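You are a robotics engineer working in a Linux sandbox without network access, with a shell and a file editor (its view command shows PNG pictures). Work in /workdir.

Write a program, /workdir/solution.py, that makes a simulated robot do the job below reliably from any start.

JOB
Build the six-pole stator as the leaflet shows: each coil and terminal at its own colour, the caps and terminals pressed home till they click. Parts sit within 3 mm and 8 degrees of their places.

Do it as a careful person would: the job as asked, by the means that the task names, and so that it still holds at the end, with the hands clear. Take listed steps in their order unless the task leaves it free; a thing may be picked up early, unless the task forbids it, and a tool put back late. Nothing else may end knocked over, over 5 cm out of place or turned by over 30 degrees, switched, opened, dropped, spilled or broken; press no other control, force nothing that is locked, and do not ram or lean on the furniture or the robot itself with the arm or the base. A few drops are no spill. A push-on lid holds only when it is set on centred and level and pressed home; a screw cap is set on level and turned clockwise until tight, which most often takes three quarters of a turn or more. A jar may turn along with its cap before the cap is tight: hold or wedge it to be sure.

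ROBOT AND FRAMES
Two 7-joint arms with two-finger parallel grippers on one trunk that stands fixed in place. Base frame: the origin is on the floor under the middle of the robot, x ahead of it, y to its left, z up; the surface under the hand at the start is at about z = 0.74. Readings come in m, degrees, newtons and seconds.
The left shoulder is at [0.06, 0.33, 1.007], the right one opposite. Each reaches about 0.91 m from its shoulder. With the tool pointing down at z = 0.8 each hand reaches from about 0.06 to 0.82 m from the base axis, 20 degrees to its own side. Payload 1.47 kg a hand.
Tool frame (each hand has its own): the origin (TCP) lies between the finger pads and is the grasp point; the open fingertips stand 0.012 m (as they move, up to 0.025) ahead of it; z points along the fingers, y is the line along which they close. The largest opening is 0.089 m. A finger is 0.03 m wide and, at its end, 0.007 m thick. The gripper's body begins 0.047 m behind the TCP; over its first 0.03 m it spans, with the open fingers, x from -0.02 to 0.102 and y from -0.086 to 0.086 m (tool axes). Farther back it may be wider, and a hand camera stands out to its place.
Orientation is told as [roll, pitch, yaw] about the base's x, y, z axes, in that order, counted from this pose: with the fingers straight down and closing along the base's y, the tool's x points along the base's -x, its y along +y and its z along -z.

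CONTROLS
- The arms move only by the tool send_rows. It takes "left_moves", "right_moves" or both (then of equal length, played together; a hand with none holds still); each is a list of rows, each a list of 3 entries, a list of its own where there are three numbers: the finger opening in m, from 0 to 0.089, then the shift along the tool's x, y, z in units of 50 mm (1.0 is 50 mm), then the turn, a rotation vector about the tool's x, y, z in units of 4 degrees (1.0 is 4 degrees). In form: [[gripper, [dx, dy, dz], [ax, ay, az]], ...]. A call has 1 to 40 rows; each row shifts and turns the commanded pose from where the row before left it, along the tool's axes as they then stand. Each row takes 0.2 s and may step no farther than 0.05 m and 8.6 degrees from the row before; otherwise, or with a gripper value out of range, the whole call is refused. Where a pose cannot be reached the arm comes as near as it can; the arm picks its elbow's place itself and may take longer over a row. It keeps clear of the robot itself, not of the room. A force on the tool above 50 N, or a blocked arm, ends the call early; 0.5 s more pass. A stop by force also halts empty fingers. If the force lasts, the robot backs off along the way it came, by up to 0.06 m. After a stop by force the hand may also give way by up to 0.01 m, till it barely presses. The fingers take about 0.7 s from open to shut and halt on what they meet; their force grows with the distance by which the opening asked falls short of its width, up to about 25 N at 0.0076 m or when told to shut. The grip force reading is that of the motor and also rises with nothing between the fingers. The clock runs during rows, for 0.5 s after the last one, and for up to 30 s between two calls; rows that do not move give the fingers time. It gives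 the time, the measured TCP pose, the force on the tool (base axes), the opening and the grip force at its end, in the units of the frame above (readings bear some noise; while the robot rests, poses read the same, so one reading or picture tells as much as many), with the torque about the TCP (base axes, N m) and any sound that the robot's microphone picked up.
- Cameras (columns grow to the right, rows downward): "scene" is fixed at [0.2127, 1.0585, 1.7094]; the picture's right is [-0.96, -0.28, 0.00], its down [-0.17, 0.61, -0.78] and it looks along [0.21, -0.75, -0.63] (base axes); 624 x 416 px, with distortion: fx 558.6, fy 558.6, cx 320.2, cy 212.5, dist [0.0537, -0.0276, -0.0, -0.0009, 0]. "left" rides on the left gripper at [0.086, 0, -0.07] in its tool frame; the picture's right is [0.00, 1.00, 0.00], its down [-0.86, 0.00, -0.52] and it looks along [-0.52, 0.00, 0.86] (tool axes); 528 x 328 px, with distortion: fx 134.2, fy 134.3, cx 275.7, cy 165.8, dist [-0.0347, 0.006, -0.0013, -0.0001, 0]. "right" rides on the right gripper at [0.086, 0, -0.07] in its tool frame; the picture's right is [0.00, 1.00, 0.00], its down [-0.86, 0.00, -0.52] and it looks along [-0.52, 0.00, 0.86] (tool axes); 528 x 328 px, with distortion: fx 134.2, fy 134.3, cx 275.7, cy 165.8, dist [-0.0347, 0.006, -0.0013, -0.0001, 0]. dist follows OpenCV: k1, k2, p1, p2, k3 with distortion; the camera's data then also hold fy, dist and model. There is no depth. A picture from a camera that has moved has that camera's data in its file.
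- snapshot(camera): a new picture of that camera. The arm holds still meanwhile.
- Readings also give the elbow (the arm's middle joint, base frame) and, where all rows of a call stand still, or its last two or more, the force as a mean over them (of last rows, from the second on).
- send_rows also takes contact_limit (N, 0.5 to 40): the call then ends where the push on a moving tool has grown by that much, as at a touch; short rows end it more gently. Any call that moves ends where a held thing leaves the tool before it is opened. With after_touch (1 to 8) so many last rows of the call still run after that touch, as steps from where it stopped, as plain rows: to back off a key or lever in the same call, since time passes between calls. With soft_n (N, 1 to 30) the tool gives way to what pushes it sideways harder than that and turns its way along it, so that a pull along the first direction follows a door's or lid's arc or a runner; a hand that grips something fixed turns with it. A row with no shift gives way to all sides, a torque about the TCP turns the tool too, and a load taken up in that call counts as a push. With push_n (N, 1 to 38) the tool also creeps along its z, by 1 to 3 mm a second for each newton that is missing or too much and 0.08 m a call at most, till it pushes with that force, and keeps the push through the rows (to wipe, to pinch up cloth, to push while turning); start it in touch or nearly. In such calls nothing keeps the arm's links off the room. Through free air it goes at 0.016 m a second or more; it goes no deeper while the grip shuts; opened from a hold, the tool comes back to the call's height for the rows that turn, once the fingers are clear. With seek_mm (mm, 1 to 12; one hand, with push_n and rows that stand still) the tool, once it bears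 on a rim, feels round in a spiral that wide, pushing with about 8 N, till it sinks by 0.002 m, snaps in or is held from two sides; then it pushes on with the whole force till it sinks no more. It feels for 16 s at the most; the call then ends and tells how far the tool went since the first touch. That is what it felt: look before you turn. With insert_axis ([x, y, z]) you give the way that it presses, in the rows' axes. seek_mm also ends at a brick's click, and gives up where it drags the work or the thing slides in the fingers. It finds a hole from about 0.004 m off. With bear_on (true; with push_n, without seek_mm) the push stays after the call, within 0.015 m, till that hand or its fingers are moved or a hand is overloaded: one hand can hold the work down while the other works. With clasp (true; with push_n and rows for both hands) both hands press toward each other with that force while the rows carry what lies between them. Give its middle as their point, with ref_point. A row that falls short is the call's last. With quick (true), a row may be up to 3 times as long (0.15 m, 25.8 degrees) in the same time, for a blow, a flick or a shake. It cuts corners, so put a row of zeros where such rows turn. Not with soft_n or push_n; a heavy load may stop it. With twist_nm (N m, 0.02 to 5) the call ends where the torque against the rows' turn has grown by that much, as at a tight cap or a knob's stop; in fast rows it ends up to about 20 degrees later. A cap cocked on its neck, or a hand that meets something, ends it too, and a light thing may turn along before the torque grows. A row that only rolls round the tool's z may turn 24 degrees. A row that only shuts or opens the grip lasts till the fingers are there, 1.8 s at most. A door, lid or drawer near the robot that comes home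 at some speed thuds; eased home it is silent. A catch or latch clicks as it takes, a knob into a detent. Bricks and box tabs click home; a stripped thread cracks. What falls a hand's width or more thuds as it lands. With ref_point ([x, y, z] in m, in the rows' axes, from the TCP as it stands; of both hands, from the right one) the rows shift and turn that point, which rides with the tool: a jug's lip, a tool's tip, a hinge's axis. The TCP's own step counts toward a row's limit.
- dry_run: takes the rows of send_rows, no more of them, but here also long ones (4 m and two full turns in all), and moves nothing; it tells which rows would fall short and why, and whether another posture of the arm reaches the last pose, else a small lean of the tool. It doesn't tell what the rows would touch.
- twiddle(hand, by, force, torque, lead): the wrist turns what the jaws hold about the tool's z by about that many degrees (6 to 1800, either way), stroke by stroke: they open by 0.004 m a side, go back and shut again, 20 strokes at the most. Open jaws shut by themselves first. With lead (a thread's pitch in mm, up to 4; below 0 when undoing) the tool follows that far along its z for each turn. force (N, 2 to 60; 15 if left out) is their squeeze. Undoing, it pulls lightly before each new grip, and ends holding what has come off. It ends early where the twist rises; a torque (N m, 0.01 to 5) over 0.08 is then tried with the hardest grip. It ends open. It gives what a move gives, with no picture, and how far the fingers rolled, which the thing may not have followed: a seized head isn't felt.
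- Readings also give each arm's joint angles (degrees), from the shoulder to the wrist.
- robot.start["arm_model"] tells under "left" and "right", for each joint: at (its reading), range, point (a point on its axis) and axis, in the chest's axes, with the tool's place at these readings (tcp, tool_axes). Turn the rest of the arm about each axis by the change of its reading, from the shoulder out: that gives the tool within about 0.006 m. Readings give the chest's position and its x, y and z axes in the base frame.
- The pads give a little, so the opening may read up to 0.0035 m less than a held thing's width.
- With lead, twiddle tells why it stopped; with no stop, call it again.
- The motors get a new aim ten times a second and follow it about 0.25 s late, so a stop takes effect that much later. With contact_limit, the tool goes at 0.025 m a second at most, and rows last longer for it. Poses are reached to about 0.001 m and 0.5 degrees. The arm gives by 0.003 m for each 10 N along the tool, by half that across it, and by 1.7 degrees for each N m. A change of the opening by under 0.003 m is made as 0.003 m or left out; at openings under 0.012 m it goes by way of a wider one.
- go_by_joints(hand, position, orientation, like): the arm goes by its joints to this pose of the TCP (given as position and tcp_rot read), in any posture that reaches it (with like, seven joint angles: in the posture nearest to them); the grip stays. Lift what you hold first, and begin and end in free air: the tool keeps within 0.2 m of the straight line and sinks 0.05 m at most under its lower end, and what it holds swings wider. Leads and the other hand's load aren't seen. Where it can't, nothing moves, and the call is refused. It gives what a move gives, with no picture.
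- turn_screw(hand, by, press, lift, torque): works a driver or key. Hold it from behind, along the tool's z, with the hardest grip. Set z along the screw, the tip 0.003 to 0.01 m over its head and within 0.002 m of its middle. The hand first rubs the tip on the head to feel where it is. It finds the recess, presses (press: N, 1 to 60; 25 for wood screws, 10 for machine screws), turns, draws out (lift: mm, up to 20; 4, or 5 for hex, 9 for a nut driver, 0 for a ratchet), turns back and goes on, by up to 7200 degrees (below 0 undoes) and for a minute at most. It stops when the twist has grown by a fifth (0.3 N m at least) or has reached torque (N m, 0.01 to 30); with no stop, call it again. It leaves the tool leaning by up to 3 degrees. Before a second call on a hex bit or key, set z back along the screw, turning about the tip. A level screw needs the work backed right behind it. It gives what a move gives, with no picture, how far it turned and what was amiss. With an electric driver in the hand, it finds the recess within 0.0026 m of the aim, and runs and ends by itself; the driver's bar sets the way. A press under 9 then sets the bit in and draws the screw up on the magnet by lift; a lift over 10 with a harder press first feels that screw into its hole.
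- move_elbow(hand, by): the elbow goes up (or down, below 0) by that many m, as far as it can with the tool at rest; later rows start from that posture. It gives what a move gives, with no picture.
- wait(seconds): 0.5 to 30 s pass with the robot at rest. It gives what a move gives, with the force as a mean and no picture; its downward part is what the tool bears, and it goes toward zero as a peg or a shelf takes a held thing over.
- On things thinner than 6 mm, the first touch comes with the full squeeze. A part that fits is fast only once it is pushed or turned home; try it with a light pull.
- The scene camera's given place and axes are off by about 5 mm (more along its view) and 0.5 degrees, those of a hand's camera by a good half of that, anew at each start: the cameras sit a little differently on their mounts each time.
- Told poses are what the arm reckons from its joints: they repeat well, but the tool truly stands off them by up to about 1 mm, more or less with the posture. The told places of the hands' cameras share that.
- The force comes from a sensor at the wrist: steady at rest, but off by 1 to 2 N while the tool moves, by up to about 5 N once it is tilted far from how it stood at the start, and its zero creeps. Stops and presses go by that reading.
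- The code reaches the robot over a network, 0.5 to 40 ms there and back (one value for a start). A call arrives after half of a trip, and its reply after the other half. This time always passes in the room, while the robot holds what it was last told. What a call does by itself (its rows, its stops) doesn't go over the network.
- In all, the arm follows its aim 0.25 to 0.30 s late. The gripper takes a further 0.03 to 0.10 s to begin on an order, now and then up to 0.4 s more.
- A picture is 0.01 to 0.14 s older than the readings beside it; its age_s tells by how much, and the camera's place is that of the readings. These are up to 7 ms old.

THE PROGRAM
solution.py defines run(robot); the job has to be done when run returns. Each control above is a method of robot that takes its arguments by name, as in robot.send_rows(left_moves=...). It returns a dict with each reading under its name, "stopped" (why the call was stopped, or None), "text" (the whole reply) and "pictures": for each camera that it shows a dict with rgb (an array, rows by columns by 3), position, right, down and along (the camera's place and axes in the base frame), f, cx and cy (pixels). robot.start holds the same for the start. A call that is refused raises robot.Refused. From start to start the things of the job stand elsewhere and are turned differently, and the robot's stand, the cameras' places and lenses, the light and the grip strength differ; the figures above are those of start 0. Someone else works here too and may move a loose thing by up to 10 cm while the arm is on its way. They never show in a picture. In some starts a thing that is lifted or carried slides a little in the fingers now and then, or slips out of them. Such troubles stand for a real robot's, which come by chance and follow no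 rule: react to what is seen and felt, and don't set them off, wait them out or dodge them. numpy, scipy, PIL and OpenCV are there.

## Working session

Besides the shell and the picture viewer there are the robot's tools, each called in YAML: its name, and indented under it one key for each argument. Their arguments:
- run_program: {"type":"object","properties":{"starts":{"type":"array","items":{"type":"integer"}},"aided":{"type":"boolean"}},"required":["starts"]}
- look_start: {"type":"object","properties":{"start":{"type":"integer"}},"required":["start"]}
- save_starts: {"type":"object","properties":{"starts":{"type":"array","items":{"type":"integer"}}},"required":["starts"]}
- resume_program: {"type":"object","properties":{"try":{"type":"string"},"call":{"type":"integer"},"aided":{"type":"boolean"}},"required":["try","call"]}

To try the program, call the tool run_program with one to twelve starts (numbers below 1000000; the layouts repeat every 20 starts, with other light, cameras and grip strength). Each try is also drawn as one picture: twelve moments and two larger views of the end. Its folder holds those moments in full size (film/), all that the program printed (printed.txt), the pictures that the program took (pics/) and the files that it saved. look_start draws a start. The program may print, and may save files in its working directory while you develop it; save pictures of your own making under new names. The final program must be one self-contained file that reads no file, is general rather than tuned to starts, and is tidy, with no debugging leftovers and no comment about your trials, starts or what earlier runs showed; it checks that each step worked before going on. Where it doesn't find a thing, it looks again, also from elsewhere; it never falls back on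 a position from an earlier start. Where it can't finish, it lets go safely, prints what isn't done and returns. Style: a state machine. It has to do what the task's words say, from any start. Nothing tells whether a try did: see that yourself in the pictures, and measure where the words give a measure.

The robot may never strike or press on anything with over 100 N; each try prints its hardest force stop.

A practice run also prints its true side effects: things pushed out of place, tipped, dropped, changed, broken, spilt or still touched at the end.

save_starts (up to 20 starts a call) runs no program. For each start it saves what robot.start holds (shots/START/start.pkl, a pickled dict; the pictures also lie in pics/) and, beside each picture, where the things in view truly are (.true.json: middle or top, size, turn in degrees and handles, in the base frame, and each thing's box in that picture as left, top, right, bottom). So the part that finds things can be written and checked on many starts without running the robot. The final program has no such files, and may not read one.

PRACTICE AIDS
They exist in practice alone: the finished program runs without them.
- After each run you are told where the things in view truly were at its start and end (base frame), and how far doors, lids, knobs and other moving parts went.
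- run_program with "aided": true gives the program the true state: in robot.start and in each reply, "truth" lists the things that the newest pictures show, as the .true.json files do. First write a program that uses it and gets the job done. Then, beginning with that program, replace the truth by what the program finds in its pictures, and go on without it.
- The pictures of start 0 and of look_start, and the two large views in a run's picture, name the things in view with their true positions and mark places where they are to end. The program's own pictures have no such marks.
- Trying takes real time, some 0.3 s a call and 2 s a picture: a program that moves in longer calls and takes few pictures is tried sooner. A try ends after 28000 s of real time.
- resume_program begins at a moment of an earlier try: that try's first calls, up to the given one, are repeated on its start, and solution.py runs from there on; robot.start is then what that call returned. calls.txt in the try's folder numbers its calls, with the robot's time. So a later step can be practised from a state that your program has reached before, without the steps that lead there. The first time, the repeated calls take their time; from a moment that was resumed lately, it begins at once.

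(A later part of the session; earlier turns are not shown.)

```bash
cd /workdir; cat src/g_build.py | tail -n +421; cat src/z_run.py
```

```text
                arm.trim()
                if arm.feel(raised(wide, seat.mouth * MM), 4, 0.003) and (seat.wide == seat.snug or arm.move(raised(snug, seat.mouth * MM))):
                    arm.feel(raised(snug, seat.lowest * MM), force, stride)
            log('  peck', tuple(np.round(offset, 1).tolist()), (arm.pose - snug)[:3, 3] * 1e3)
            if not self.holding():
                return self.dropped
            if self.sounds['click']:
                return self.release
            if arm.pose[2, 3] - tool[2, 3] < seat.inside * MM:
                return self.rattle if kind in ROUND else self.release
        return self.put_back

    def rattle(self):
        """A small part that has slid in the fingers may have gone down beside its seat. Then nothing holds it from the side."""
        arm, lowest = self.arm, (self.move.goal @ inverse(self.held))[2, 3] + 1.5 * MM
        middle = at_height(arm.aim, max(arm.pose[2, 3], lowest))
        arm.move(middle)
        before = arm.pose
        arm.feel(middle @ shift(y=5 * MM), 4, 0.001)
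        free = (inverse(before) @ arm.pose)[1, 3] > 3.4 * MM
        log('  rattle', (inverse(before) @ arm.pose)[:3, 3] * 1e3)
        arm.move(middle)
        return self.dropped if not self.holding() else self.put_back if free else self.release

    def check(self):
        """Looks whether the part stands in its seat, and how deep."""
        part, step = self.move.part, self.move.step
        self.arm.grip(0.06)
        view = self.look()
        seat, _ = self.seat_seen(view, part, step)
        best_fit([view], part, [seat, at_height(seat, part.pose[2, 3])], seat, freedom([0.5, 0.5, 3], [1, 1, 2]),
                 self.others(part), (4, 3, 2, 1.5, 1.2))
        proud = part.pose[2, 3] - seat[2, 3]
        log('  check', quality([view], part), (inverse(seat) @ part.pose)[:3, 3] * 1e3, np.degrees(rotvec(inverse(seat) @ part.pose)))
        if quality([view], part)[0] < 0:
            self.forget(part)
            return self.search
        if part.kind == 'ring':
            return self.note_seated if proud < 2.5 * MM else self.choose
        self.move, part.pose = self.move._replace(goal=seat), raised(seat, max(0, proud))
        return self.press if part.kind in ROUND or proud > 3.5 * MM else self.note_seated

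    def press(self):
        """Presses the part home with the shut fingertips; one that has a catch, harder and harder till it clicks."""
        move, part = self.move, self.move.part
        arm, tool = self.planner.pressing(apply(move.goal, (0, 0, part.shape.corners[:, 2].max())))
        self.use(arm)
        arm.opening = 0
        if self.travel(raised(tool, part.pose[2, 3] - move.goal[2, 3] + 0.012)):
            arm.feel(raised(tool, -0.003), 3, 0.0015)
            for force in PRESS_FORCES if part.kind in ROUND else PRESS_FORCES[:1]:
                going = arm.push(force)
                log('  press', force, (arm.pose - tool)[:3, 3] * 1e3, self.sounds['click'])
                if self.sounds['click'] or not going:
                    break
            arm.aim = arm.pose
        home = self.sounds['click'] or move.step in self.loosened if part.kind in ROUND else arm.pose[2, 3] - tool[2, 3] < 2 * MM
        arm.move(raised(arm.aim, 0.04), stride=0.015)
        arm.trim()
        self.tries['press'] += 1
        if not home and self.tries['press'] < 3:
            self.setbacks.append((arm, tool, 2))
            return self.check
        if not home:
            self.unclicked.add(move.step)
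        return self.note_seated

    def note_seated(self):
        move = self.move
        self.seated[move.step], self.tries, self.setbacks = move, Counter(), []
        self.place_stator(self.one('housing').pose)
        self.loosened = [step for step in self.loosened if step != move.step]
        return self.choose

    # -------------------------------------------------------------- states: the end

    def inspect(self):
        """Looks the stator over from two sides. After a catch was heard to pop, all are pressed again."""
        x, y = self.one('housing').pose[:2, 3]
        views = [self.look_from(x, y, 0.92, yaw) for yaw in (-130, 130)]
        for step, move in list(self.seated.items()):
            if step.kind in ROUND:
                for view in views:
                    view.hide_behind(self.others(move.part))
                log('  inspect', step, quality(views, move.part))
                if quality(views, move.part)[0] < 0:
                    self.forget(self.seated.pop(step).part)
        if self.sounds.pop('pop', 0):
            self.loosened = [step for step in self.seated if step.kind in ROUND]
        return self.search if self.lost else self.choose if self.open_steps() or self.loosened else self.finish

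    def recover(self):
        """A call was refused, or a reckoning had no result. What the hand holds goes back to where it lay."""
        for arm in self.arms:
            arm.aim = arm.pose
        return self.put_back if self.held is not None else self.choose if self.one('housing') else self.survey

    def finish(self):
        if self.arm:
            self.park()
        return self.report

    def report(self):
        left = [step for steps in ORDER for step in steps if step not in self.seated or step in self.unclicked]
        print('Not done: ' + ', '.join(f'{step.colour} {step.kind} at {step.angle} degrees'.strip() for step in left) if left else 'Done.')


def run(robot):
    Builder(robot).run()
```

```bash
cd /workdir; cat src/c_shapes.py src/d_sight.py
```

```text
# ------------------------------------------------------------------ what the things look like

# Tints are (red - green, blue - green), in logarithms relative to the mat. Each colour is a line between
# two tints, how far from that line it may lie, and its range of brightness.
COLOURS = {
    'mat': ((0, 0), (0.02, -0.01), 0.1, -0.8, 0.4),
    'dark': ((0.08, -0.05), (0.35, -0.2), 0.17, -4, -0.45),
    'grey': ((0.16, -0.11), (0.28, -0.22), 0.09, -1.5, 0.7),
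    'white': ((0.17, -0.15), (0.27, -0.23), 0.09, -0.15, 2),
    'cream': ((0.25, -0.38), (0.32, -0.58), 0.11, -0.7, 1),
    'wood': ((0.43, -0.43), (0.52, -0.6), 0.11, -0.9, 0.7),
    'brass': ((0.27, -0.42), (0.45, -1.2), 0.22, -1.1, 1),
    'track': ((0.45, -0.33), (0.75, -0.56), 0.14, -1, 0.8),
    'wire': ((0.6, -0.2), (1.15, -0.35), 0.26, -2, 0),
    'red': ((0.85, -0.23), (2.5, -0.3), 0.27, -2.2, 0.4),
    'green': ((-0.15, -0.48), (-1, -0.95), 0.22, -1.7, 0.5),
    'yellow': ((0.4, -0.9), (0.5, -2.5), 0.22, -1.3, 0.9),
}

# A convex solid in mm. `crisp`: its edges show in pictures. `upper`: the top's outline, if it tapers.
Prism = namedtuple('Prism', 'colour outline bottom top crisp upper', defaults=(True, None))


class Shape:
    """A rigid form made of prisms, with lines (outline, height) drawn on it."""

    def __init__(self, prisms, lines=(), spacing=2.0):
        self.hulls, self.planes, self.colours = [], [], [list(COLOURS).index(p.colour) for p in prisms]
        edges, triangles, owners = [], [], []
        for number, prism in enumerate(prisms):
            low = np.insert(np.array(prism.outline, float), 2, prism.bottom, axis=1) * MM
            high = np.insert(np.array(prism.outline if prism.upper is None else prism.upper, float), 2, prism.top, axis=1) * MM
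            next_low, next_high = np.roll(low, -1, 0), np.roll(high, -1, 0)
            side, up = unit(np.cross(next_low - low, high - low)), np.tile(UP, (len(low), 1))
            self.hulls.append(np.r_[low, high])
            self.planes.append(np.r_[np.c_[side, -(side * low).sum(1)], [[*UP, -high[0, 2]], [*-UP, low[0, 2]]]])
            triangles += [*zip(low, next_low, high), *zip(next_low, next_high, high),
                          *((high.mean(0), a, b) for a, b in zip(high, next_high)),
                          *((low.mean(0), b, a) for a, b in zip(low, next_low))]
            owners += [number] * 4 * len(low)
            if prism.crisp:
                edges += [*zip(low, next_low, side, -up), *zip(high, next_high, side, up),
                          *zip(low, high, side, np.roll(side, 1, 0))]
        for outline, height in lines:
            points = np.insert(np.array(outline, float), 2, height, axis=1) * MM
            edges += [(a, b, UP, UP) for a, b in zip(points, points[1:])]
        self.corners = np.concatenate(self.hulls)
        self.centre = (self.corners.min(0) + self.corners.max(0)) / 2
        self.radius = np.linalg.norm(self.corners - self.centre, axis=1).max()
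        self.sample_faces(np.array(triangles), np.array(self.colours)[owners], spacing * MM)
        if edges:
            self.sample_edges(np.array(edges), max(1.2, spacing / 2) * MM)

    def sample_faces(self, triangles, colours, spacing):
        spans = triangles[:, 1:] - triangles[:, :1]
        normals = np.cross(spans[:, 0], spans[:, 1])
        areas = np.cumsum(np.linalg.norm(normals, axis=1) / 2)
        which = np.searchsorted(areas, np.arange(spacing ** 2 / 2, areas[-1], spacing ** 2))
        shares = np.arange(len(which))[:, None] * [0.75488, 0.56984] % 1
        shares = np.where(shares.sum(1, keepdims=True) > 1, 1 - shares, shares)
        points, normals = triangles[which, 0] + (spans[which] * shares[..., None]).sum(1), unit(normals[which])
        bare = self.gap(points + 0.1 * MM * normals) > 0
        self.points, self.normals, self.paint, self.patch = points[bare], normals[bare], colours[which][bare], spacing ** 2

    def sample_edges(self, edges, spacing):
        lengths = np.linalg.norm(edges[:, 1] - edges[:, 0], axis=1)
        counts = np.maximum(1, ((lengths - 1.6 * MM) / spacing).astype(int) + 1)
        start, end, first, second = np.repeat(edges, counts, 0).transpose(1, 0, 2)
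        along = np.concatenate([np.arange(count) - (count - 1) / 2 for count in counts])[:, None] * spacing
        self.edge_ways, self.edge_faces = unit(end - start), np.stack([first, second], 1)
        self.edge_points = (start + end) / 2 + along * self.edge_ways
        bend = (first * second).sum(1)
        self.edge_sharp = (bend < 0.9) | (bend > 0.99999)

    def gap(self, points):
        """About how far each point is from the form; below zero inside."""
        return np.min([(planes[:, :3] @ points.T + planes[:, 3:]).max(0) for planes in self.planes], axis=0)

    def entry(self, eye, rays):
        """How far each ray from the eye goes till it meets the form, and which colour it meets."""
        depths, colours = np.full(len(rays), np.inf), np.zeros(len(rays), int)
        for hull, planes, colour in zip(self.hulls, self.planes, self.colours):
            near = within_ball(rays, hull.mean(0) - eye, np.linalg.norm(hull - hull.mean(0), axis=1).max())
            rates = planes[:, :3] @ rays[near].T + 1e-12
            steps = -(planes[:, :3] @ eye + planes[:, 3] + 2e-5)[:, None] / rates
            enter, leave = np.where(rates < 0, steps, 0).max(0), np.where(rates > 0, steps, np.inf).min(0)
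            hit = (enter > 0) & (enter < leave) & (enter < depths[near])
            depths[near[hit]], colours[near[hit]] = enter[hit], colour
        return depths, colours

    def edges_seen_from(self, eye):
        sight = self.edge_points - eye
        facing = ((self.edge_faces * sight[:, None]).sum(2) < 0).sum(1)
        shown = np.flatnonzero((facing == 1) | ((facing == 2) & self.edge_sharp))
        return shown[self.entry(eye, unit(sight[shown]))[0] > np.linalg.norm(sight[shown], axis=1) - 0.3 * MM]


def unit(vectors):
    return vectors / np.linalg.norm(vectors, axis=-1, keepdims=True)


def within_ball(rays, way, radius):
    """The numbers of the rays that pass through a ball."""
    slack = way @ way - radius ** 2
    return np.flatnonzero(rays @ way > np.sqrt(slack)) if slack > 0 else np.arange(len(rays))


def box(x0, x1, y0, y1=None):
    y0, y1 = (-y0, y0) if y1 is None else sorted((y0, y1))
    return [(x0, y0), (x1, y0), (x1, y1), (x0, y1)]


def arc(radius, first, last, count):
    angles = np.radians(np.linspace(first, last, count))
    return radius * np.c_[np.cos(angles), np.sin(angles)]


def disc(radius, centre=(0, 0), count=24):
    return arc(radius, 0, 360, count + 1)[:-1] + centre


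def turned(outline, degrees):
    return np.array(outline, float) @ turn('z', degrees)[:2, :2].T


def closed(outline):
    return np.r_[outline, outline[:1]]


def sector(inner, outer, first, last):
    return np.r_[arc(outer, first, last, 3), arc(inner, last, first, 2)]


MARKS = {30: 'red', 90: 'yellow', 150: 'green', 210: 'red', 270: 'yellow', 330: 'green'}
SOCKETS = {210: 'red', 180: 'green', 150: 'yellow'}
STUDS = (0, 112, -112)


def housing_shape():
    prisms, lines = [], [(arc(28, 0, 360, 49), 6)]
    cheek = np.array([(59.1, 4.9), (81.2, 13), (79.4, 21.6), (76.6, 30), (59.1, 23.2)])
    for angle, colour in MARKS.items():
        walls = (cheek, cheek[::-1] * (1, -1), [(67.3, -7.9), (81.2, -13), (82.3, 0), (81.2, 13), (67.3, 7.9)],
                 turned([(62.8, -9.4), (81.4, -12.3), (82.3, 0), (81.4, 12.3), (62.8, 9.4)], 30))
        prisms += [Prism('grey', turned(wall, angle), 0, 51.15, False) for wall in walls]
        prisms += [Prism('grey', sector(28.5, 68, angle + a, angle + a + 30), 0, 5.95, False) for a in (0, 30)]
        prisms.append(Prism(colour, sector(68.3, 82.3, angle - 9, angle + 9), 51, 51.25, False))
        lines.append((closed(np.r_[arc(67.75, angle - 9, angle + 9, 5), arc(82.4, angle + 9, angle - 9, 5)]), 51.25))
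        lines += [(arc(radius, angle + 11, angle + 49, 10), 51.2) for radius in (73.4, 82.3)]
        lines += [(turned([(67.3, 7.9 * s), (59.1, 4.9 * s), (59.1, 15 * s)], angle), 51.2) for s in (1, -1)]
    for angle in STUDS:
        place = turned((76, 0), angle)
        prisms += [Prism('grey', disc(5.5, place), 51.2, 75), Prism('grey', disc(2.5, place), 75, 90.5)]
    return Shape(prisms, lines, 4)


def coil_shape(colour):
    return Shape([Prism(colour, box(-7.9, 7.9, 9.8), 53.4, 68),
                  Prism('dark', box(10, 11.5, 17), 0, 54.4), Prism('dark', box(-11.5, -10, 17), 0, 54.4),
                  Prism('grey', [(-17, -14), (-11.5, -17), (-11.5, 17), (-17, 14)], 11, 45),
                  Prism('grey', [(11.5, -4.6), (19.9, -7.6), (19.9, 7.6), (11.5, 4.6)], 11, 45),
                  Prism('wire', box(-10, 10, 15.5), 4, 50.4, False), Prism('wire', box(-10, 10, 12), 1, 53.9, False)])


def wedge_shape():
    return Shape([Prism('cream', box(-6.9, 6.9, 3.8), 54, 67.5),
                  Prism('cream', [(-11.2, -3.75), (6.25, -13.8), (9, -9.2), (9, 9.2), (6.25, 13.8), (-11.2, 3.75)], 0, 54)])


def ring_shape():
    prisms = [Prism('dark', sector(44.5, 62, a, a + 20), 0, 9, False) for a in range(-170, 190, 20)]
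    prisms += [Prism('track', sector(46.5, 59.8, a, a + 20), 9, 9.4, False) for a in range(-130, 130, 20)]
    prisms += [Prism(colour, disc(8.6, turned((52.9, 0), angle)), 9, 14) for angle, colour in SOCKETS.items()]
    lines = [(arc(radius + side, -130, 130, 60), 9.4) for radius in (47.4, 52.9, 58.4) for side in (-1.4, 1.4)]
    ear = np.r_[[(62, -8.2)], arc(8.2, -90, 90, 9) + (76, 0), [(62, 8.2)]]
    for angle in STUDS:
        prisms.append(Prism('dark', turned(ear, angle), 0, 9, False))
        lines += [(turned(ear, angle), 9), (turned(closed(disc(3.2, (76, 0), 12)), angle), 9)]
    return Shape(prisms, lines, 3)


def cap_shape():
    return Shape([Prism('white', disc(7.5), 0, 13), Prism('white', disc(7.5), 13, 15, upper=disc(5.6)),
                  Prism('dark', disc(2.7, count=8), -0.05, 1, False)], spacing=1.3)


def terminal_shape(colour):
    return Shape([Prism('brass', disc(2.4, count=16), 0, 12), Prism(colour, disc(7), 12, 32),
                  Prism('brass', disc(3.5, count=16), 32, 37)], spacing=1.3)


HOLES = (-42, 0, 42)


def block_shape():
    tabs = [Prism('grey', box(-11, 11, 60 * s, 82 * s), 0, 4, False) for s in (1, -1)]
    return Shape([Prism('wood', box(-14, 14, 60), 0, 18)] + tabs, [(closed(disc(3, (0, y), 12)), 18) for y in HOLES], 3)


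def leaflet_shape():
    return Shape([Prism('white', box(0, 190, 212), 0, 262, False, box(136, 138, 212))], spacing=12)


@functools.lru_cache(maxsize=None)
def hand_shape(opening):
    """The gripper with its camera and wrist, in the tool's frame, for an opening in mm."""
    half, tip = opening / 2, tip_ahead(opening * MM) / MM
    prisms = [Prism('white', box(-30, 30, 62), -120, -47, False), Prism('white', box(30, 114, 30), -115, -47, False),
              Prism('white', disc(48, count=8), -100, -77, False), Prism('white', disc(55, count=8), -300, -100, False),
              Prism('dark', box(-62, -30, 25), -150, -75, False)]
    for s in (1, -1):
        prisms += [Prism('dark', box(-15, 15, s * half, s * (half + 7.2)), tip - 40, tip, False),
                   Prism('dark', box(-8, 8, s * half, s * (half + 14)), tip - 40, tip - 11, False),
                   Prism('dark', box(-12, 12, s * half, s * (half + 18)), tip - 53, tip - 39, False),
                   Prism('dark', box(-14, 14, s * half, s * (half + 36)), -77, tip - 50, False)]
    return Shape(prisms, spacing=18)


# ------------------------------------------------------------------ seeing

class Thing:
    """Something on the mat: its kind, colour, form and pose. One that may lie anyhow keeps the views that show it."""

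    def __init__(self, kind, colour, pose):
        self.kind, self.colour, self.pose, self.views = kind, colour, pose, []
        self.shape = shape_of(kind, colour)

    @property
    def centre(self):
        return apply(self.pose, self.shape.centre)


@functools.lru_cache(maxsize=None)
def shape_of(kind, colour):
    maker = {'housing': housing_shape, 'coil': coil_shape, 'wedge': wedge_shape, 'ring': ring_shape, 'cap': cap_shape,
             'terminal': terminal_shape, 'block': block_shape, 'leaflet': leaflet_shape}[kind]
    return maker(colour) if colour else maker()


def nudge(change):
    """The pose for a small change: three shifts and a rotation vector."""
    return shift(*change[:3]) @ spin(change[3:])


def camera_pose(picture):
    pose = shift(*picture['position'])
    pose[:3, :3] = Rotation.from_matrix(np.c_[picture['right'], picture['down'], picture['along']]).as_matrix()
    return pose


class Camera:
    """A hand's camera: its lens, its told mount, and the error of that mount once it is measured."""

    def __init__(self, picture, tool):
        self.focal = np.array([picture['f'], picture.get('fy', picture['f'])])
        self.middle = np.array([picture['cx'], picture['cy']])
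        self.lens = np.array(picture.get('dist', np.zeros(5)), float)
        self.height, self.width = picture['rgb'].shape[:2]
        self.mount, self.error = inverse(tool) @ camera_pose(picture), np.zeros(6)
        target = (np.mgrid[:self.height, :self.width][::-1].reshape(2, -1).T - self.middle) / self.focal
        flat = target
        for _ in range(12):
            flat = flat + target - self.distort(flat)
        self.rays = unit(np.insert(flat, 2, 1, axis=1))
        self.field = np.abs(flat).max(0)
        self.mat = self.mat_colour(picture['rgb'])

    @staticmethod
    def mat_colour(rgb):
        """The logarithm of the mat's colour: it is the bluest large area in sight."""
        logs = np.log(cv2.blur(rgb, (5, 5))[::3, ::3].reshape(-1, 3) + 6.0)
        blueness = logs[:, 2] - logs[:, 0]
        return np.median(logs[blueness > np.percentile(blueness, 95) - 0.15], axis=0)

    def suits(self, rgb):
        """For each colour, how well each pixel suits it, from 0 to 1."""
        red, green, blue = np.log(rgb.reshape(-1, 3).T + 6) - self.mat[:, None].astype(np.float32)
        redness, blueness, brightness, suits = red - green, blue - green, (red + green + blue) / 3, []
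        for (x0, y0), (x1, y1), radius, darkest, brightest in COLOURS.values():
            x, y, dx, dy = redness - x0, blueness - y0, x1 - x0, y1 - y0
            share = np.clip((x * dx + y * dy) / (dx * dx + dy * dy), 0, 1)
            off = ((x - share * dx) ** 2 + (y - share * dy) ** 2) / radius ** 2
            off += (brightness - np.clip(brightness, darkest, brightest)) ** 2 / 0.15 ** 2
            suits.append(1 / (1 + off * off * off))
        return np.array(suits)

    def distort(self, flat):
        k1, k2, p1, p2, k3 = self.lens
        x, y = flat[..., 0], flat[..., 1]
        r2 = x * x + y * y
        gain = 1 + r2 * (k1 + r2 * (k2 + r2 * k3)) + 2 * p1 * y + 2 * p2 * x
        return np.stack([x * gain + p2 * r2, y * gain + p1 * r2], -1)

    def pixels(self, points):
        """Column and row of points given in the camera's frame."""
        flat = points[..., :2] / np.maximum(points[..., 2:], 1e-4)
        return self.distort(np.clip(flat, -1.1 * self.field, 1.1 * self.field)) * self.focal + self.middle

    def cells(self, points):
        """The numbers of the pixels that show the points; the picture's rim stands for all outside it."""
        pixels = np.clip(self.pixels(points) + 0.5, 0, (self.width - 1, self.height - 1)).astype(int)
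        return pixels[..., 1] * self.width + pixels[..., 0]


class View:
    """One picture, with how well each pixel suits each colour."""

    def __init__(self, camera, picture, opening):
        self.camera, self.told, self.slack = camera, camera_pose(picture), np.zeros(6)
        self.tool = self.told @ inverse(camera.mount)
        self.rgb = picture['rgb'].astype(np.float32)
        suits = camera.suits(self.rgb)
        self.rewards = (1.25 * suits - 0.25 - 0.75 * suits[0] * (1 - suits)).astype(np.float16)
        self.drawings, self.screens = {}, None
        cells, _, _ = self.draw(hand_shape(round(opening / MM)), self.tool)
        covered = np.pad(np.zeros((camera.height - 2, camera.width - 2), np.uint8), 1, constant_values=1)
        covered.flat[cells] = 1
        self.covered = cv2.dilate(covered, np.ones((5, 5), np.uint8)).ravel() > 0
        self.hide_behind([])

    @property
    def pose(self):
        return self.told @ nudge(self.camera.error + self.slack)

    def draw(self, shape, pose):
        """The pixels that a form covers, with its depth and colour there."""
        seen = inverse(self.pose) @ pose
        cells = within_ball(self.camera.rays, apply(seen, shape.centre), shape.radius)
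        depths, colours = shape.entry(inverse(seen)[:3, 3], self.camera.rays[cells] @ seen[:3, :3])
        hit = np.isfinite(depths)
        return cells[hit], depths[hit].astype(np.float32), colours[hit].astype(np.uint8)

    def hide_behind(self, things):
        """From now on, what lies behind these things or behind the hand doesn't count, nor do the colours that they explain."""
        poses = [thing.pose for thing in things]
        if self.screens is not None and len(poses) == len(self.screens) and all(a is b for a, b in zip(poses, self.screens)):
            return
        self.screens, depth = poses, np.full(len(self.covered), 9, np.float32)
        self.explained = np.zeros(len(depth), np.float32)
        for thing in things:
            if thing not in self.drawings or self.drawings[thing][0] is not thing.pose:
                self.drawings[thing] = (thing.pose, *self.draw(thing.shape, thing.pose))
            _, cells, depths, colours = self.drawings[thing]
            front = depths < depth[cells]
            depth[cells[front]] = depths[front]
            self.explained[cells[front]] = 0.85 * np.maximum(self.rewards[colours[front], cells[front]], 0)
        self.depth = cv2.erode(depth.reshape(self.rgb.shape[:2]), np.ones((3, 3), np.uint8)).ravel() + 3 * MM
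        self.depth[self.covered] = 0

    def rewards_of(self, shape, poses, every):
        """For each pose and each patch of the form's surface: its reward and its visible area, in pixels."""
        seen = inverse(self.pose) @ poses
        turns = seen[:, :3, :3].transpose(0, 2, 1)
        points, normals = shape.points[::every] @ turns + seen[:, None, :3, 3], shape.normals[::every] @ turns
        cells, distances = self.camera.cells(points), np.sqrt(np.einsum('...i,...i', points, points))
        facing = np.maximum(-np.einsum('...i,...i', points, normals), 0) * (distances < self.depth[cells])
        areas = facing / distances ** 3 * (shape.patch * every * self.camera.focal[0] ** 2)
        return areas * (self.rewards[shape.paint[::every], cells] - self.explained[cells]), areas

    def edges(self, thing, reach):
        """Finds a thing's edges within `reach` pixels of where its pose puts them.

        Gives the edge points in the camera's frame, how far each lies from the edge found (pixels),
        how that changes as the point moves, and a weight.
        """
        seen = inverse(self.pose) @ thing.pose
        shown = thing.shape.edges_seen_from(inverse(seen)[:3, 3])
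        points = apply(seen, thing.shape.edge_points[shown])
        pixels = self.camera.pixels(points)
        ways = self.camera.pixels(points + MM * thing.shape.edge_ways[shown] @ seen[:3, :3].T) - pixels
        lengths = np.linalg.norm(ways, axis=1)
        good = (np.linalg.norm(points, axis=1) < self.depth[self.camera.cells(points)]) & (lengths > 0.2)
        points, pixels, ways, lengths = points[good], pixels[good], unit(ways[good]), lengths[good]
        if len(points) == 0:
            return points, lengths, points, lengths
        across, steps = ways[:, ::-1] * (-1, 1), np.arange(-reach - 0.75, reach + 0.76, 0.25)
        lines = [(pixels + side * ways)[:, None] + steps[:, None] * across[:, None] for side in (-0.5, 0.5)]
        profile = sum(cv2.remap(self.rgb, line.astype(np.float32), None, cv2.INTER_CUBIC) for line in lines) / 2
        slope, steps = np.linalg.norm(profile[:, 4:] - profile[:, :-4], axis=2), steps[3:-3]
        peaks = np.where((slope[:, 1:-1] >= slope[:, :-2]) & (slope[:, 1:-1] > slope[:, 2:]), slope[:, 1:-1], 0)
        best, rows = (peaks * np.exp(-0.5 * (steps / (0.6 * reach)) ** 2)).argmax(1), np.arange(len(points))
        before, peak, after = (slope[rows, best + i] for i in range(3))
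        found = steps[best] + 0.125 * (before - after) / np.minimum(before - 2 * peak + after, -1e-6)
        weights = np.clip((peaks[rows, best] - 8) / 25, 0, 1) * np.sqrt(np.minimum(lengths, 1))
        rates = np.stack([((self.camera.pixels(points + step) - pixels) * across).sum(1) for step in np.eye(3) * 1e-5], 1) / 1e-5
        return points, -np.where(weights > 0, found, 0), rates, weights


def freedom(shifts, turns):
    """How far a pose may be off along and about each axis, from mm and degrees."""
    return np.r_[np.array(shifts) * MM, np.radians(turns)]


def likeness(views, shape, poses, every=1):
    """The summed reward of each pose, and the area that it is summed over."""
    return sum(np.sum(view.rewards_of(shape, np.array(poses), every), axis=2) for view in views)


def climb(views, shape, pose, spread, every=1, frame=np.eye(4)):
    """The pose nearby whose colours suit the pictures best. `spread` holds along and about the frame's axes."""
    random, scale = np.random.default_rng(0), 1.0
    while scale > 0.12:
        changes = random.normal(size=(10, 6)) * spread * scale
        changes = np.r_[np.zeros((1, 6)), changes, -changes]
        centre, moves = apply(pose, shape.centre), np.tile(np.eye(4), (len(changes), 1, 1))
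        moves[:, :3, :3] = Rotation.from_rotvec(changes[:, 3:] @ frame[:3, :3].T).as_matrix()
        moves[:, :3, 3] = centre - moves[:, :3, :3] @ centre + changes[:, :3] @ frame[:3, :3].T
        rewards, areas = likeness(views, shape, moves @ pose, every)
        pose = moves[rewards.argmax()] @ pose
        scale *= 0.9 if rewards.max() - rewards[0] > 0.02 * areas[0] else 0.5
    return pose


def adjust(views, loose, others=(), reaches=(2.5, 2, 1.5, 1.2), mounts=False):
    """Moves things till their edges lie on those in the pictures.

    `loose` lists (thing, frame, freedom): each thing moves along and about its frame's axes, about as far as
    its freedom says. With `mounts`, the camera of the views is corrected too. Tells what share of each
    thing's edges was found.
    """
    size = 6 * (len(loose) + len(views) + 1)
    slack = freedom([0.4] * 3, [0.08] * 3) * (1 if len(views) > 1 else 1e-3)
    mount = freedom([3] * 3, [0.3] * 3) * (1 if mounts else 1e-4)
    prior = np.concatenate([spread for _, _, spread in loose] + [slack] * len(views) + [mount]) ** -2.0
    starts, state, camera = [thing.pose for thing, _, _ in loose], np.zeros(size), views[0].camera
    error = camera.error
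    for view in views:
        view.slack = np.zeros(6)
    for reach in reaches:
        blocks, misses, weights, owners = [], [], [], []
        for v, view in enumerate(views):
            for t, (thing, frame, _) in enumerate(loose):
                view.hide_behind([other for other in [*others, *(entry[0] for entry in loose)] if other is not thing])
                points, miss, rates, weight = view.edges(thing, reach)
                local = inverse(frame) @ view.pose
                local_rates = rates @ local[:3, :3].T
                block = np.zeros((len(points), size // 6, 6))
                block[:, t] = np.c_[local_rates, np.cross(apply(local, points), local_rates)]
                block[:, len(loose) + v] = block[:, -1] = -np.c_[rates, np.cross(points, rates)]
                blocks.append(block.reshape(-1, size))
                misses.append(miss), weights.append(weight), owners.append(np.full(len(miss), t))
        jacobian, miss, weight, owner = (np.concatenate(rows) for rows in (blocks, misses, weights, owners))
        step = np.zeros(size)
        for _ in range(6):
            weighted = jacobian.T * (weight / (1 + ((miss + jacobian @ step) / (0.25 * reach)) ** 2) / 0.6 ** 2)
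            step = -np.linalg.solve(weighted @ jacobian + np.diag(prior), weighted @ miss + prior * state)
        state += step
        changes = state.reshape(-1, 6)
        for (thing, frame, _), start, change in zip(loose, starts, changes):
            thing.pose = frame @ nudge(change) @ inverse(frame) @ start
        for view, change in zip(views, changes[len(loose):]):
            view.slack = change.copy()
        camera.error = error + changes[-1]
    found = (np.abs(miss + jacobian @ step) < 0.5) & (weight > 0.1)
    return [found[owner == t].sum() / max((owner == t).sum(), 10) for t in range(len(loose))]


def best_fit(views, thing, poses, frame, spread, others, reaches=(2.5, 2, 1.5, 1.2)):
    """Fits the thing's edges from each of the poses and keeps the best. Tells what share of them was found."""
    results = []
    for pose in poses:
        thing.pose = pose
        results.append((adjust(views, [(thing, frame, spread)], others, reaches)[0], thing.pose))
    share, thing.pose = max(results, key=lambda result: result[0])
    return share
```

```bash
cd /workdir; cat src/e_find.py; cat dev/ed.py dev/rec.py dev/p_late.py dev/p_drop.py; cat /tmp/t64.py /tmp/t62.py
```

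```text
# ------------------------------------------------------------------ finding things

BENCH = ((0.16, -0.72), (0.98, 0.72))
ROUND = ('cap', 'terminal')
FIXTURES = ('housing', 'leaflet', 'block')
UPRIGHT, LYING, IN_BLOCK = np.eye(4), turn('y', 90), shift(z=5.6 * MM)


def rolls(*angles):
    return [turn('z', angle) for angle in angles]


# For each kind: a point on it (mm) with the colour that shows there (its own, if none is given), the ways it
# usually rests, the other ways it may lie after a fall, and the turns after which it looks much the same.
Looks = namedtuple('Looks', 'key colour usual fallen mixups')
LOOKS = {
    'housing': Looks((0, 75, 51), 'yellow', [UPRIGHT], [], rolls(180)),
    'leaflet': Looks((20, 0, 38), 'white', [UPRIGHT], [], []),
    'ring': Looks((-52.9, 0, 13), 'green', [UPRIGHT], [], []),
    'block': Looks((0, 20, 17), 'wood', [UPRIGHT], [], []),
    'coil': Looks((0, 0, 62), '', [UPRIGHT], [LYING @ roll for roll in rolls(0, 42, 90, 180, 270, 318)], rolls(90, 180, 270)),
    'wedge': Looks((0, 0, 35), 'cream', [UPRIGHT], [LYING @ roll for roll in rolls(0, 120, 240)], rolls(60, 120, 180, 240, 300)),
    'terminal': Looks((0, 0, 22), '', [LYING, IN_BLOCK], [], [shift(z=44 * MM) @ turn('x', 180)]),
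    'cap': Looks((0, 0, 8), 'white', [UPRIGHT], [LYING, turn('y', 180)], []),
}
NEARBY = [shift(), *(shift(*way) for way in disc(2.5 * MM, count=6))]
ANY_ATTITUDE = [spin(vector) for vector in Rotation.random(900, random_state=0).as_rotvec()]


def is_upright(pose):
    return pose[2, 2] > 0.96


def is_square(pose):
    """Whether it stands or lies exactly level, as on the bare mat."""
    return min(abs(pose[2, 2]), np.linalg.norm(pose[2, :2])) < 0.002


def resting(shape, attitude):
    return shift(z=TABLE + max(0, -apply(attitude, shape.corners)[:, 2].min())) @ attitude


def votes_for(views, colour, heights, area):
    """A grid of points at some heights, and how well the pictures agree on a colour at each."""
    grid = np.stack(np.meshgrid(*(np.arange(low, high, 4 * MM) for low, high in zip(*area)), heights), -1)
    total, weight = np.zeros(grid.shape[:3]), np.full(grid.shape[:3], 3.0)
    for view in views:
        points = apply(inverse(view.pose), grid)
        cells, distances = view.camera.cells(points), np.linalg.norm(points, axis=-1)
        share = (distances < view.depth[cells]) / distances ** 2
        total += share * (view.rewards[list(COLOURS).index(colour), cells] - view.explained[cells])
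        weight += share
    return grid, ndimage.gaussian_filter(total / weight, (0.8, 0.8, 0.4))


def find_mat(views):
    """The lowest and highest x and y of the mat."""
    for view in views:
        view.hide_behind([])
    grid, votes = votes_for(views, 'mat', [TABLE], BENCH)
    return np.percentile(grid[ndimage.binary_opening(votes > 0.15, np.ones((7, 7, 1)))][:, :2], (0, 100), axis=0)


def spots_of(views, colour, heights, area, known):
    """Where a colour shows at some heights, outside the known things; the clearest places first."""
    grid, votes = votes_for(views, colour, heights, area)
    peaks = (votes == ndimage.maximum_filter(votes, (7, 7, 3))) & (votes > 0.05)
    spots = grid[peaks][np.argsort(-votes[peaks])]
    for thing in known:
        spots = spots[thing.shape.gap(apply(inverse(thing.pose), spots)) > (0.02 if thing.kind == 'leaflet' else 0)]
    return spots


def quality(views, thing):
    """How well the pictures bear the thing out: up to 1, and about -1 where they show the bare mat there.

    Each of its colours counts, small patches too. Also tells over how many pixels it shows.
    """
    shape = thing.shape
    rewards, areas = np.sum([view.rewards_of(shape, thing.pose[None], 1) for view in views], axis=0)[:, 0]
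    rewards, areas = np.bincount(shape.paint, rewards), np.bincount(shape.paint, areas)
    return np.sqrt(areas) @ (rewards / (areas + 8)) / (np.sqrt(areas).sum() + 1e-9), areas.sum()


def merit_of(views, thing):
    """Its quality and area; less quality where the pictures suit it all around, as on a bare table of its colour."""
    step = 0.6 * thing.shape.radius + 0.015
    rewards, areas = likeness(views, thing.shape, [shift(*way) @ thing.pose for way in disc(step, count=8)], 5)
    around = max(0, np.percentile(rewards / (areas + 15), 65) + 0.15)
    return np.subtract(quality(views, thing), (0 if thing.kind in ('housing', 'leaflet') else around, 0))


def settle(views, thing, poses, spread):
    """Tries the thing in the poses, and moves it to the best place near the three best of them that differ."""
    shape, starts = thing.shape, []
    every = max(1, len(shape.points) // 300)
    rewards, areas = likeness(views, shape, poses, every)
    for i in np.argsort(-rewards):
        if len(starts) < 3 and all(apart(poses[i], start)[1] > 50 for start in starts):
            starts.append(poses[i])
    if (rewards / (areas + 15)).max() > -0.35:
        starts = [climb(views, shape, start, spread, every=every) for start in starts]
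    thing.pose = starts[likeness(views, shape, starts)[0].argmax()]


def distance_to(thing, others):
    """How near the thing comes to the others."""
    points = apply(thing.pose, thing.shape.points)
    return min((other.shape.gap(apply(inverse(other.pose), points)).min() for other in others), default=np.inf)


def overlap(one, other):
    if np.linalg.norm(one.centre - other.centre) > one.shape.radius + other.shape.radius:
        return False
    for a, b in ((one, other), (other, one)):
        inner = (a.shape.points - 3.5 * MM * a.shape.normals)[::5]
        if (b.shape.gap(apply(inverse(b.pose) @ a.pose, inner)) < -2.1 * MM).mean() > 0.06:
            return True
    return False


def has_room(guess, things):
    """Whether it can rest there among the things. Only a standing terminal reaches into one, the block."""
    holders = ['block'] if guess.kind == 'terminal' and is_upright(guess.pose) and is_square(guess.pose) else []
    foot = apply(guess.pose, guess.shape.corners)[:, 2].min() - TABLE
    borne = foot < 6 * MM or distance_to(guess, things) < 5 * MM
    return foot > -6 * MM and borne and [thing.kind for thing in things if overlap(guess, thing)] == holders


def candidates(views, kind, colour, count, known, area, fallen):
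    """Yields sets of poses in which such a thing may be, each with how far it may be off them.

    A part that has fallen may also lie anyhow on the other things.
    """
    looks, shape = LOOKS[kind], shape_of(kind, colour)
    key, slack = np.array(looks.key) * MM, max(4, 80 * shape.radius)
    for attitude in looks.usual + (looks.fallen if fallen else []):
        rest = resting(shape, attitude)
        place = apply(rest, key)
        angles = [0] if kind in ROUND and abs(rest[2, 2]) > 0.5 else range(-75, 76, 15) if kind == 'leaflet' else range(0, 360, 15)
        for spot in spots_of(views, looks.colour or colour, [place[2]], area, known)[:6 + 3 * count]:
            yield [shift(*spot) @ roll @ shift(*-place) @ rest for roll in rolls(*angles)], freedom([slack, slack, 0], [0, 0, 12])
    if fallen and kind not in FIXTURES:
        for spot in spots_of(views, looks.colour or colour, TABLE + np.arange(6, 125, 8) * MM, area, known)[:5 + count]:
            for attitudes in ([roll @ attitude for attitude in looks.usual + looks.fallen for roll in rolls(*range(0, 360, 15))], ANY_ATTITUDE):
                yield [shift(*spot) @ attitude @ shift(*-key) for attitude in attitudes], freedom([4] * 3, [9] * 3)


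def find(views, wanted, known, area, fallen=False):
    """Looks for the wanted things, given as (kind, colour), among the known ones. Gives those found."""
    wanted, found = list(wanted), []
    for kind in LOOKS:
        guesses = []
        for colour in sorted({colour for name, colour in wanted if name == kind}):
            for view in views:
                view.hide_behind([*known, *found])
            for poses, spread in candidates(views, kind, colour, wanted.count((kind, colour)), [*known, *found], area, fallen):
                guess = Thing(kind, colour, None)
                settle(views, guess, poses, spread)
                merit, pixels = merit_of(views, guess)
                merit -= 0 if is_square(guess.pose) else 0.1
                guesses.append((merit * pixels ** (0.25 if fallen else 0), merit, guess))
        for _, merit, guess in sorted(guesses, key=lambda entry: -entry[0]):
            if merit > 0.15 and (kind, guess.colour) in wanted and has_room(guess, [*known, *found]):
                wanted.remove((kind, guess.colour))
                found.append(guess)
                log('    found', fmt(guess), merit)
    return found


def fit_ring(views, ring, frame, spread, others):
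    """Its tracks all look alike, so the fit starts from several places and turns. Tells the share of edges found."""
    for changes in (NEARBY, rolls(0, -2, 2, -4.5, 4.5), NEARBY):
        share = best_fit(views, ring, [ring.pose @ change for change in changes], frame, spread, others)
    return share


def lookalikes(thing):
    """Its pose, and others in which it would look much the same. A cap looks alike from all sides."""
    looks, middle = LOOKS[thing.kind], thing.shape.centre
    if thing.kind == 'cap' and (thing.views or not is_upright(thing.pose)):
        attitudes = [UPRIGHT, turn('y', 180), *(roll @ LYING for roll in rolls(*range(0, 360, 45)))]
        return [thing.pose] + [shift(*thing.centre) @ attitude @ shift(*-middle) for attitude in attitudes]
    return [thing.pose] + [thing.pose @ change for change in looks.mixups if thing.kind not in ROUND or not is_upright(thing.pose)]


def refine(views, thing, others, spread):
    """Fits a resting thing's edges to the pictures, either way round. Tells what share of them was found."""
    if thing.kind == 'leaflet':
        return 1.0
    frame, results = shift(*thing.centre), []
    for start in lookalikes(thing):
        for view in views:
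            view.hide_behind(others)
        thing.pose = climb(views, thing.shape, start, np.minimum(spread, freedom([4, 4, 2], [5, 5, 12])),
                           every=max(1, len(thing.shape.points) // 600))
        if thing.kind == 'ring':
            share = fit_ring(views, thing, frame, spread, others)
        else:
            share = adjust(views, [(thing, frame, spread)], others)[0]
        score = share + (0.3 if thing.kind == 'coil' else 1) * quality(views, thing)[0] + 0.03 * is_upright(thing.pose)
        results.append((score, share, thing.pose))
    log('    refined', [(round(float(r[0]), 2), round(float(r[1]), 2)) for r in results])
    _, share, thing.pose = max(results, key=lambda result: result[0])
    return share
def sub(f,a,b,n=1):
    f='/workdir/'+(f if '/' in f else [x for x in __import__('glob').glob('src/'+f+'_*.py',root_dir='/workdir')][0])
    s=open(f).read(); assert s.count(a)>=1,(f,a); assert n==0 or s.count(a)==1,('many',a); open(f,'w').write(s.replace(a,b))
def cut(f,a,b,new):
    f='/workdir/'+(f if '/' in f else [x for x in __import__('glob').glob('src/'+f+'_*.py',root_dir='/workdir')][0])
    s=open(f).read(); i=s.index(a); j=s.index(b,i) if b else len(s); open(f,'w').write(s[:i]+new+s[j:])

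# ---- dev recorder
import pickle, time as _time, traceback
np.set_printoptions(precision=1,suppress=True,linewidth=190)
Thing.__str__=lambda self: f'{self.colour} {self.kind}'.strip()
SHOTS=[]; STATE=['start']
def fmt(t):
    p=t.pose; tilt=np.degrees(np.arccos(np.clip(p[2,2],-1,1)))
    return f'{str(t):16s} {p[0,3]*1e3:7.1f} {p[1,3]*1e3:7.1f} {p[2,3]*1e3-740:5.1f} yaw {heading(p[:3,0]) if tilt<45 else heading(-p[:3,2]):6.1f} tilt {tilt:5.1f}'
LOG=open('log.txt','w')
def log(*a): print(*a,file=LOG,flush=True)
def off_nominal(b):
    d=b.held@b.move.grasp.tool; return (apply(d,(0,0,0.02))-(0,0,0.02))*1e3,np.degrees(rotvec(d))
class Spy:
    def __init__(s,robot): s.r=robot; s.start=robot.start; s.Refused=robot.Refused; s.last=robot.start; s.n=0
    def snapshot(s,camera):
        r=s.r.snapshot(camera=camera); s.n+=1; b=s.b
        SHOTS.append(dict(tag=STATE[0],cam=camera,pic=r['pictures'][camera],truth=r.get('truth'),last={k:v for k,v in s.last.items() if k not in('pictures','truth')},
            error=b.cameras[b.arm].error.copy(),held=b.held,part=b.move and (b.move.part.kind,b.move.part.colour,b.move.part.pose,b.move.grasp.tool,b.move.goal,b.move.step and tuple(b.move.step)),things=[(t.kind,t.colour,t.pose.copy()) for t in b.things]))
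        log(f'   [{s.n}] shot {len(SHOTS)-1}'); return r
    def __getattr__(s,name):
        f=getattr(s.r,name)
        def g(**k):
            s.n+=1
            try: r=f(**k)
            except s.Refused as e: log('REFUSED',name,e); raise
            if name=='dry_run': return r
            s.last=r; h=k.get('hand') or ('left' if 'left_moves' in k else 'right')
            ex=[l for l in r['text'].split('\n') if not l.startswith(('left_','right_','chest','time','stopped','left joints','right joints'))]
            log(f"   [{s.n}] {name[:4]} {h[0]} t{r['time']:.0f} n{len(k.get(h+'_moves',[]))}",np.array(r[h+'_position'])*1e3,r[h+'_tcp_rot'],'F',r[h+'_contact_force'],'w',round(r[h+'_width']*1e3,1),(r['stopped'] or '')[:60],*ex)
            return r
        return g
def run(robot):
    pickle.dump({k:v for k,v in robot.start.items()},open('start.pkl','wb'))
    spy=Spy(robot); b=spy.b=Builder(spy); state=b.survey
    if 'prepare' in globals(): state=prepare(b) or state
    try:
        while state:
            STATE[0]=state.__name__; log('STATE',STATE[0],getattr(b,'move',None) and (str(b.move.part),b.move.step and b.move.step.angle)); t=_time.process_time(); state=state()
            if _time.process_time()-t>3: log('   cpu',round(_time.process_time()-t,1))
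            if STATE[0] in('survey','search'):
                for t in b.things: log('  ',fmt(t))
                log('missing',b.missing(),b.mat.ravel()*1e3,[(c.error[:3]*1e3,np.degrees(c.error[3:])*10) for c in b.cameras.values()])
                if STATE[0]=='survey': pickle.dump(dict(things=[(t.kind,t.colour,t.pose) for t in b.things],mat=b.mat,errors={a.side:c.error for a,c in b.cameras.items()}),open('world.pkl','wb'))
    except Exception: log(traceback.format_exc()); print(traceback.format_exc()[-600:])
    pickle.dump(SHOTS,open('shots.pkl','wb'))

# ---- dev: forced drops at the seat's mouth
DROP_P=dict(coil=0.3,wedge=0.25,ring=0.7,cap=0.4,terminal=0.4)
def prepare(b):
    rng=np.random.default_rng(int(abs(b.arms[0].pose[0,3])*1e5)+int(abs(b.cameras[b.arms[0]].focal[0])*100)); done=set(); plain=b.insert; search=b.search
    def insert():
        m=b.move; arm=b.arm
        if m.step not in done and not b.tries['search']:
            done.add(m.step)
            if rng.random()<DROP_P[m.part.kind]:
                seat=SEATS[m.part.kind]; tool=m.goal@inverse(b.held); out=m.goal[:3,0]*MM
                wide,snug=(shift(*out*by)@tool for by in (seat.wide,seat.snug))
                arm.move(raised(wide,seat.hover*MM)); arm.trim(); h=rng.uniform(0.3,1.0)*seat.mouth
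                if arm.feel(raised(wide,seat.mouth*MM),4,0.003) and arm.move(raised(snug,seat.mouth*MM)): arm.feel(raised(snug,h*MM),4,0.002)
                log('FORCED DROP',m.part,(arm.pose-tool)[:3,3]*1e3)
                arm.grip(arm.width+0.005); arm.move(backed(arm.aim,0.04),stride=0.01); arm.grip(0)
                return b.dropped
        return plain()
    def search2():
        return b.finish if b.tries['search']>=6 else search()
    search2.__name__='search'; b.insert=insert; b.search=search2

# ---- dev: forced drops
DROP_P=dict(coil=0.5,wedge=0.4,ring=0.8,cap=0.4,terminal=0.4); DROP_RANGE=(0.15,1.0)
def prepare(b):
    rng=np.random.default_rng(int(abs(b.arms[0].pose[0,3])*1e5)+int(abs(b.cameras[b.arms[0]].focal[0])*100)); done=set(); plain=b.carry; search=b.search
    def carry():
        m=b.move; arm=b.arm
        if m.step and m.step not in done and not b.tries['search']:
            done.add(m.step)
            if rng.random()<DROP_P[m.part.kind]:
                hover=raised(m.goal@inverse(b.held),SEATS[m.part.kind].hover*MM)
                path=b.planner.route(arm,hover,apply(b.held,m.part.shape.corners))[:-1]
                rows=[r for g in path for r in arm.rows_to(g,0.035,7.5)]
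                k=min(len(rows)-1,3+int((len(rows)-3)*rng.uniform(*DROP_RANGE)))
                rows=[list(r) for r in rows[:k+2]]
                for r in rows[k:]: r[0]=min(0.089,arm.width+0.025)
                rows+=[[rows[-1][0],[0,0,0],[0,0,0]]]*3
                for f in range(0,len(rows),40): arm.send(rows[f:f+40])
                arm.aim=arm.pose; arm.grip(0); log('FORCED DROP',m.part,(arm.pose@b.held)[:3,3]*1e3-b.one('housing').pose[:3,3]*1e3)
                return b.dropped
        return plain()
    def search2():
        return b.finish if b.tries['search']>=5 else search()
    search2.__name__='search'; b.carry=carry; b.search=search2
exec(open('/workdir/dev/lib.py').read())
import collections,re
R=collections.defaultdict(list)
for run in sorted(os.listdir('/workdir/runs')):
    if not run.startswith(('032','021')) or run=='032_start211': continue
    S,cams=load(run)
    for i,s in enumerate(S):
        if s['tag']!='search' or S[i-1]['tag']=='search' or i+4>len(S): continue
        vs=[shot(S,cams,j)[0] for j in range(i,i+4)]; T=shot(S,cams,i)[1]; H=[t for t in T if t.kind=='housing'][0]
        if np.linalg.norm(vs[0].tool[:2,3]-H.pose[:2,3])>0.12: continue
        tr=[t for j in range(i,i+4) for t in S[j]['truth'] or []]
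        ring=Thing('ring','',seat_pose(Step('ring','',0),H))
        for steps in ORDER:
            open_=False
            for step in steps:
                sp=seat_pose(step,H if step.kind!='terminal' else ring); g=Thing(step.kind,step.colour,sp)
                if any(t.kind==step.kind and np.linalg.norm(t.centre-g.centre)<0.006 for t in T): continue
                open_=True
                d=min([np.linalg.norm(np.array(t['centre'])-g.centre) for t in tr if step.kind in t['name'] and step.colour in t['name']],default=1)
                sh=best_fit(vs,g,[sp,raised(sp,0.002)],sp,freedom([0.7,0.7,2],[1,1,2]),T); q=quality(vs,g)[0]
                R[step.kind].append((round(d*1e3),round(sh,2),round(q,2),run[-3:],i))
            if open_: break
for k,r in R.items():
    print(k); r=[(a,float(b),float(c),d,e) for a,b,c,d,e in r]
    print('  near',sorted(x for x in r if x[0]<30)); print('  far ',sorted((x for x in r if x[0]>=30),key=lambda x:-x[1]-x[2])[:7])
exec(open('/workdir/dev/lib.py').read())
S,cams=load('032_start211'); ims=[]
for i,c in ((34,(0.4656,0.4126,0.774)),(39,(0.4656,0.4126,0.774)),(19,(0.6317,0.2055,0.774))):
    v,T,p=shot(S,cams,i); t=min(T,key=lambda t:np.linalg.norm(t.centre-c))
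    a=cv2.resize(v.rgb.astype(np.uint8)[::-1,::-1],None,fx=1,fy=1); ims.append(np.vstack([cv2.resize(bright(a),(480,298)),bright(overlay(v,[t],8,(t.centre,30),True))]))
    v.hide_behind([o for o in T if o is not t]); r,ar=v.rewards_of(t.shape,t.pose[None],1); print(i,t,np.linalg.norm(v.pose[:3,3]-t.centre),quality([v],t),{list(COLOURS)[k]:(round(float(r[0][t.shape.paint==k].sum()),1),round(float(ar[0][t.shape.paint==k].sum()),1)) for k in set(t.shape.paint)})
cv2.imwrite('/tmp/a.png',np.hstack(ims)[...,::-1])
```

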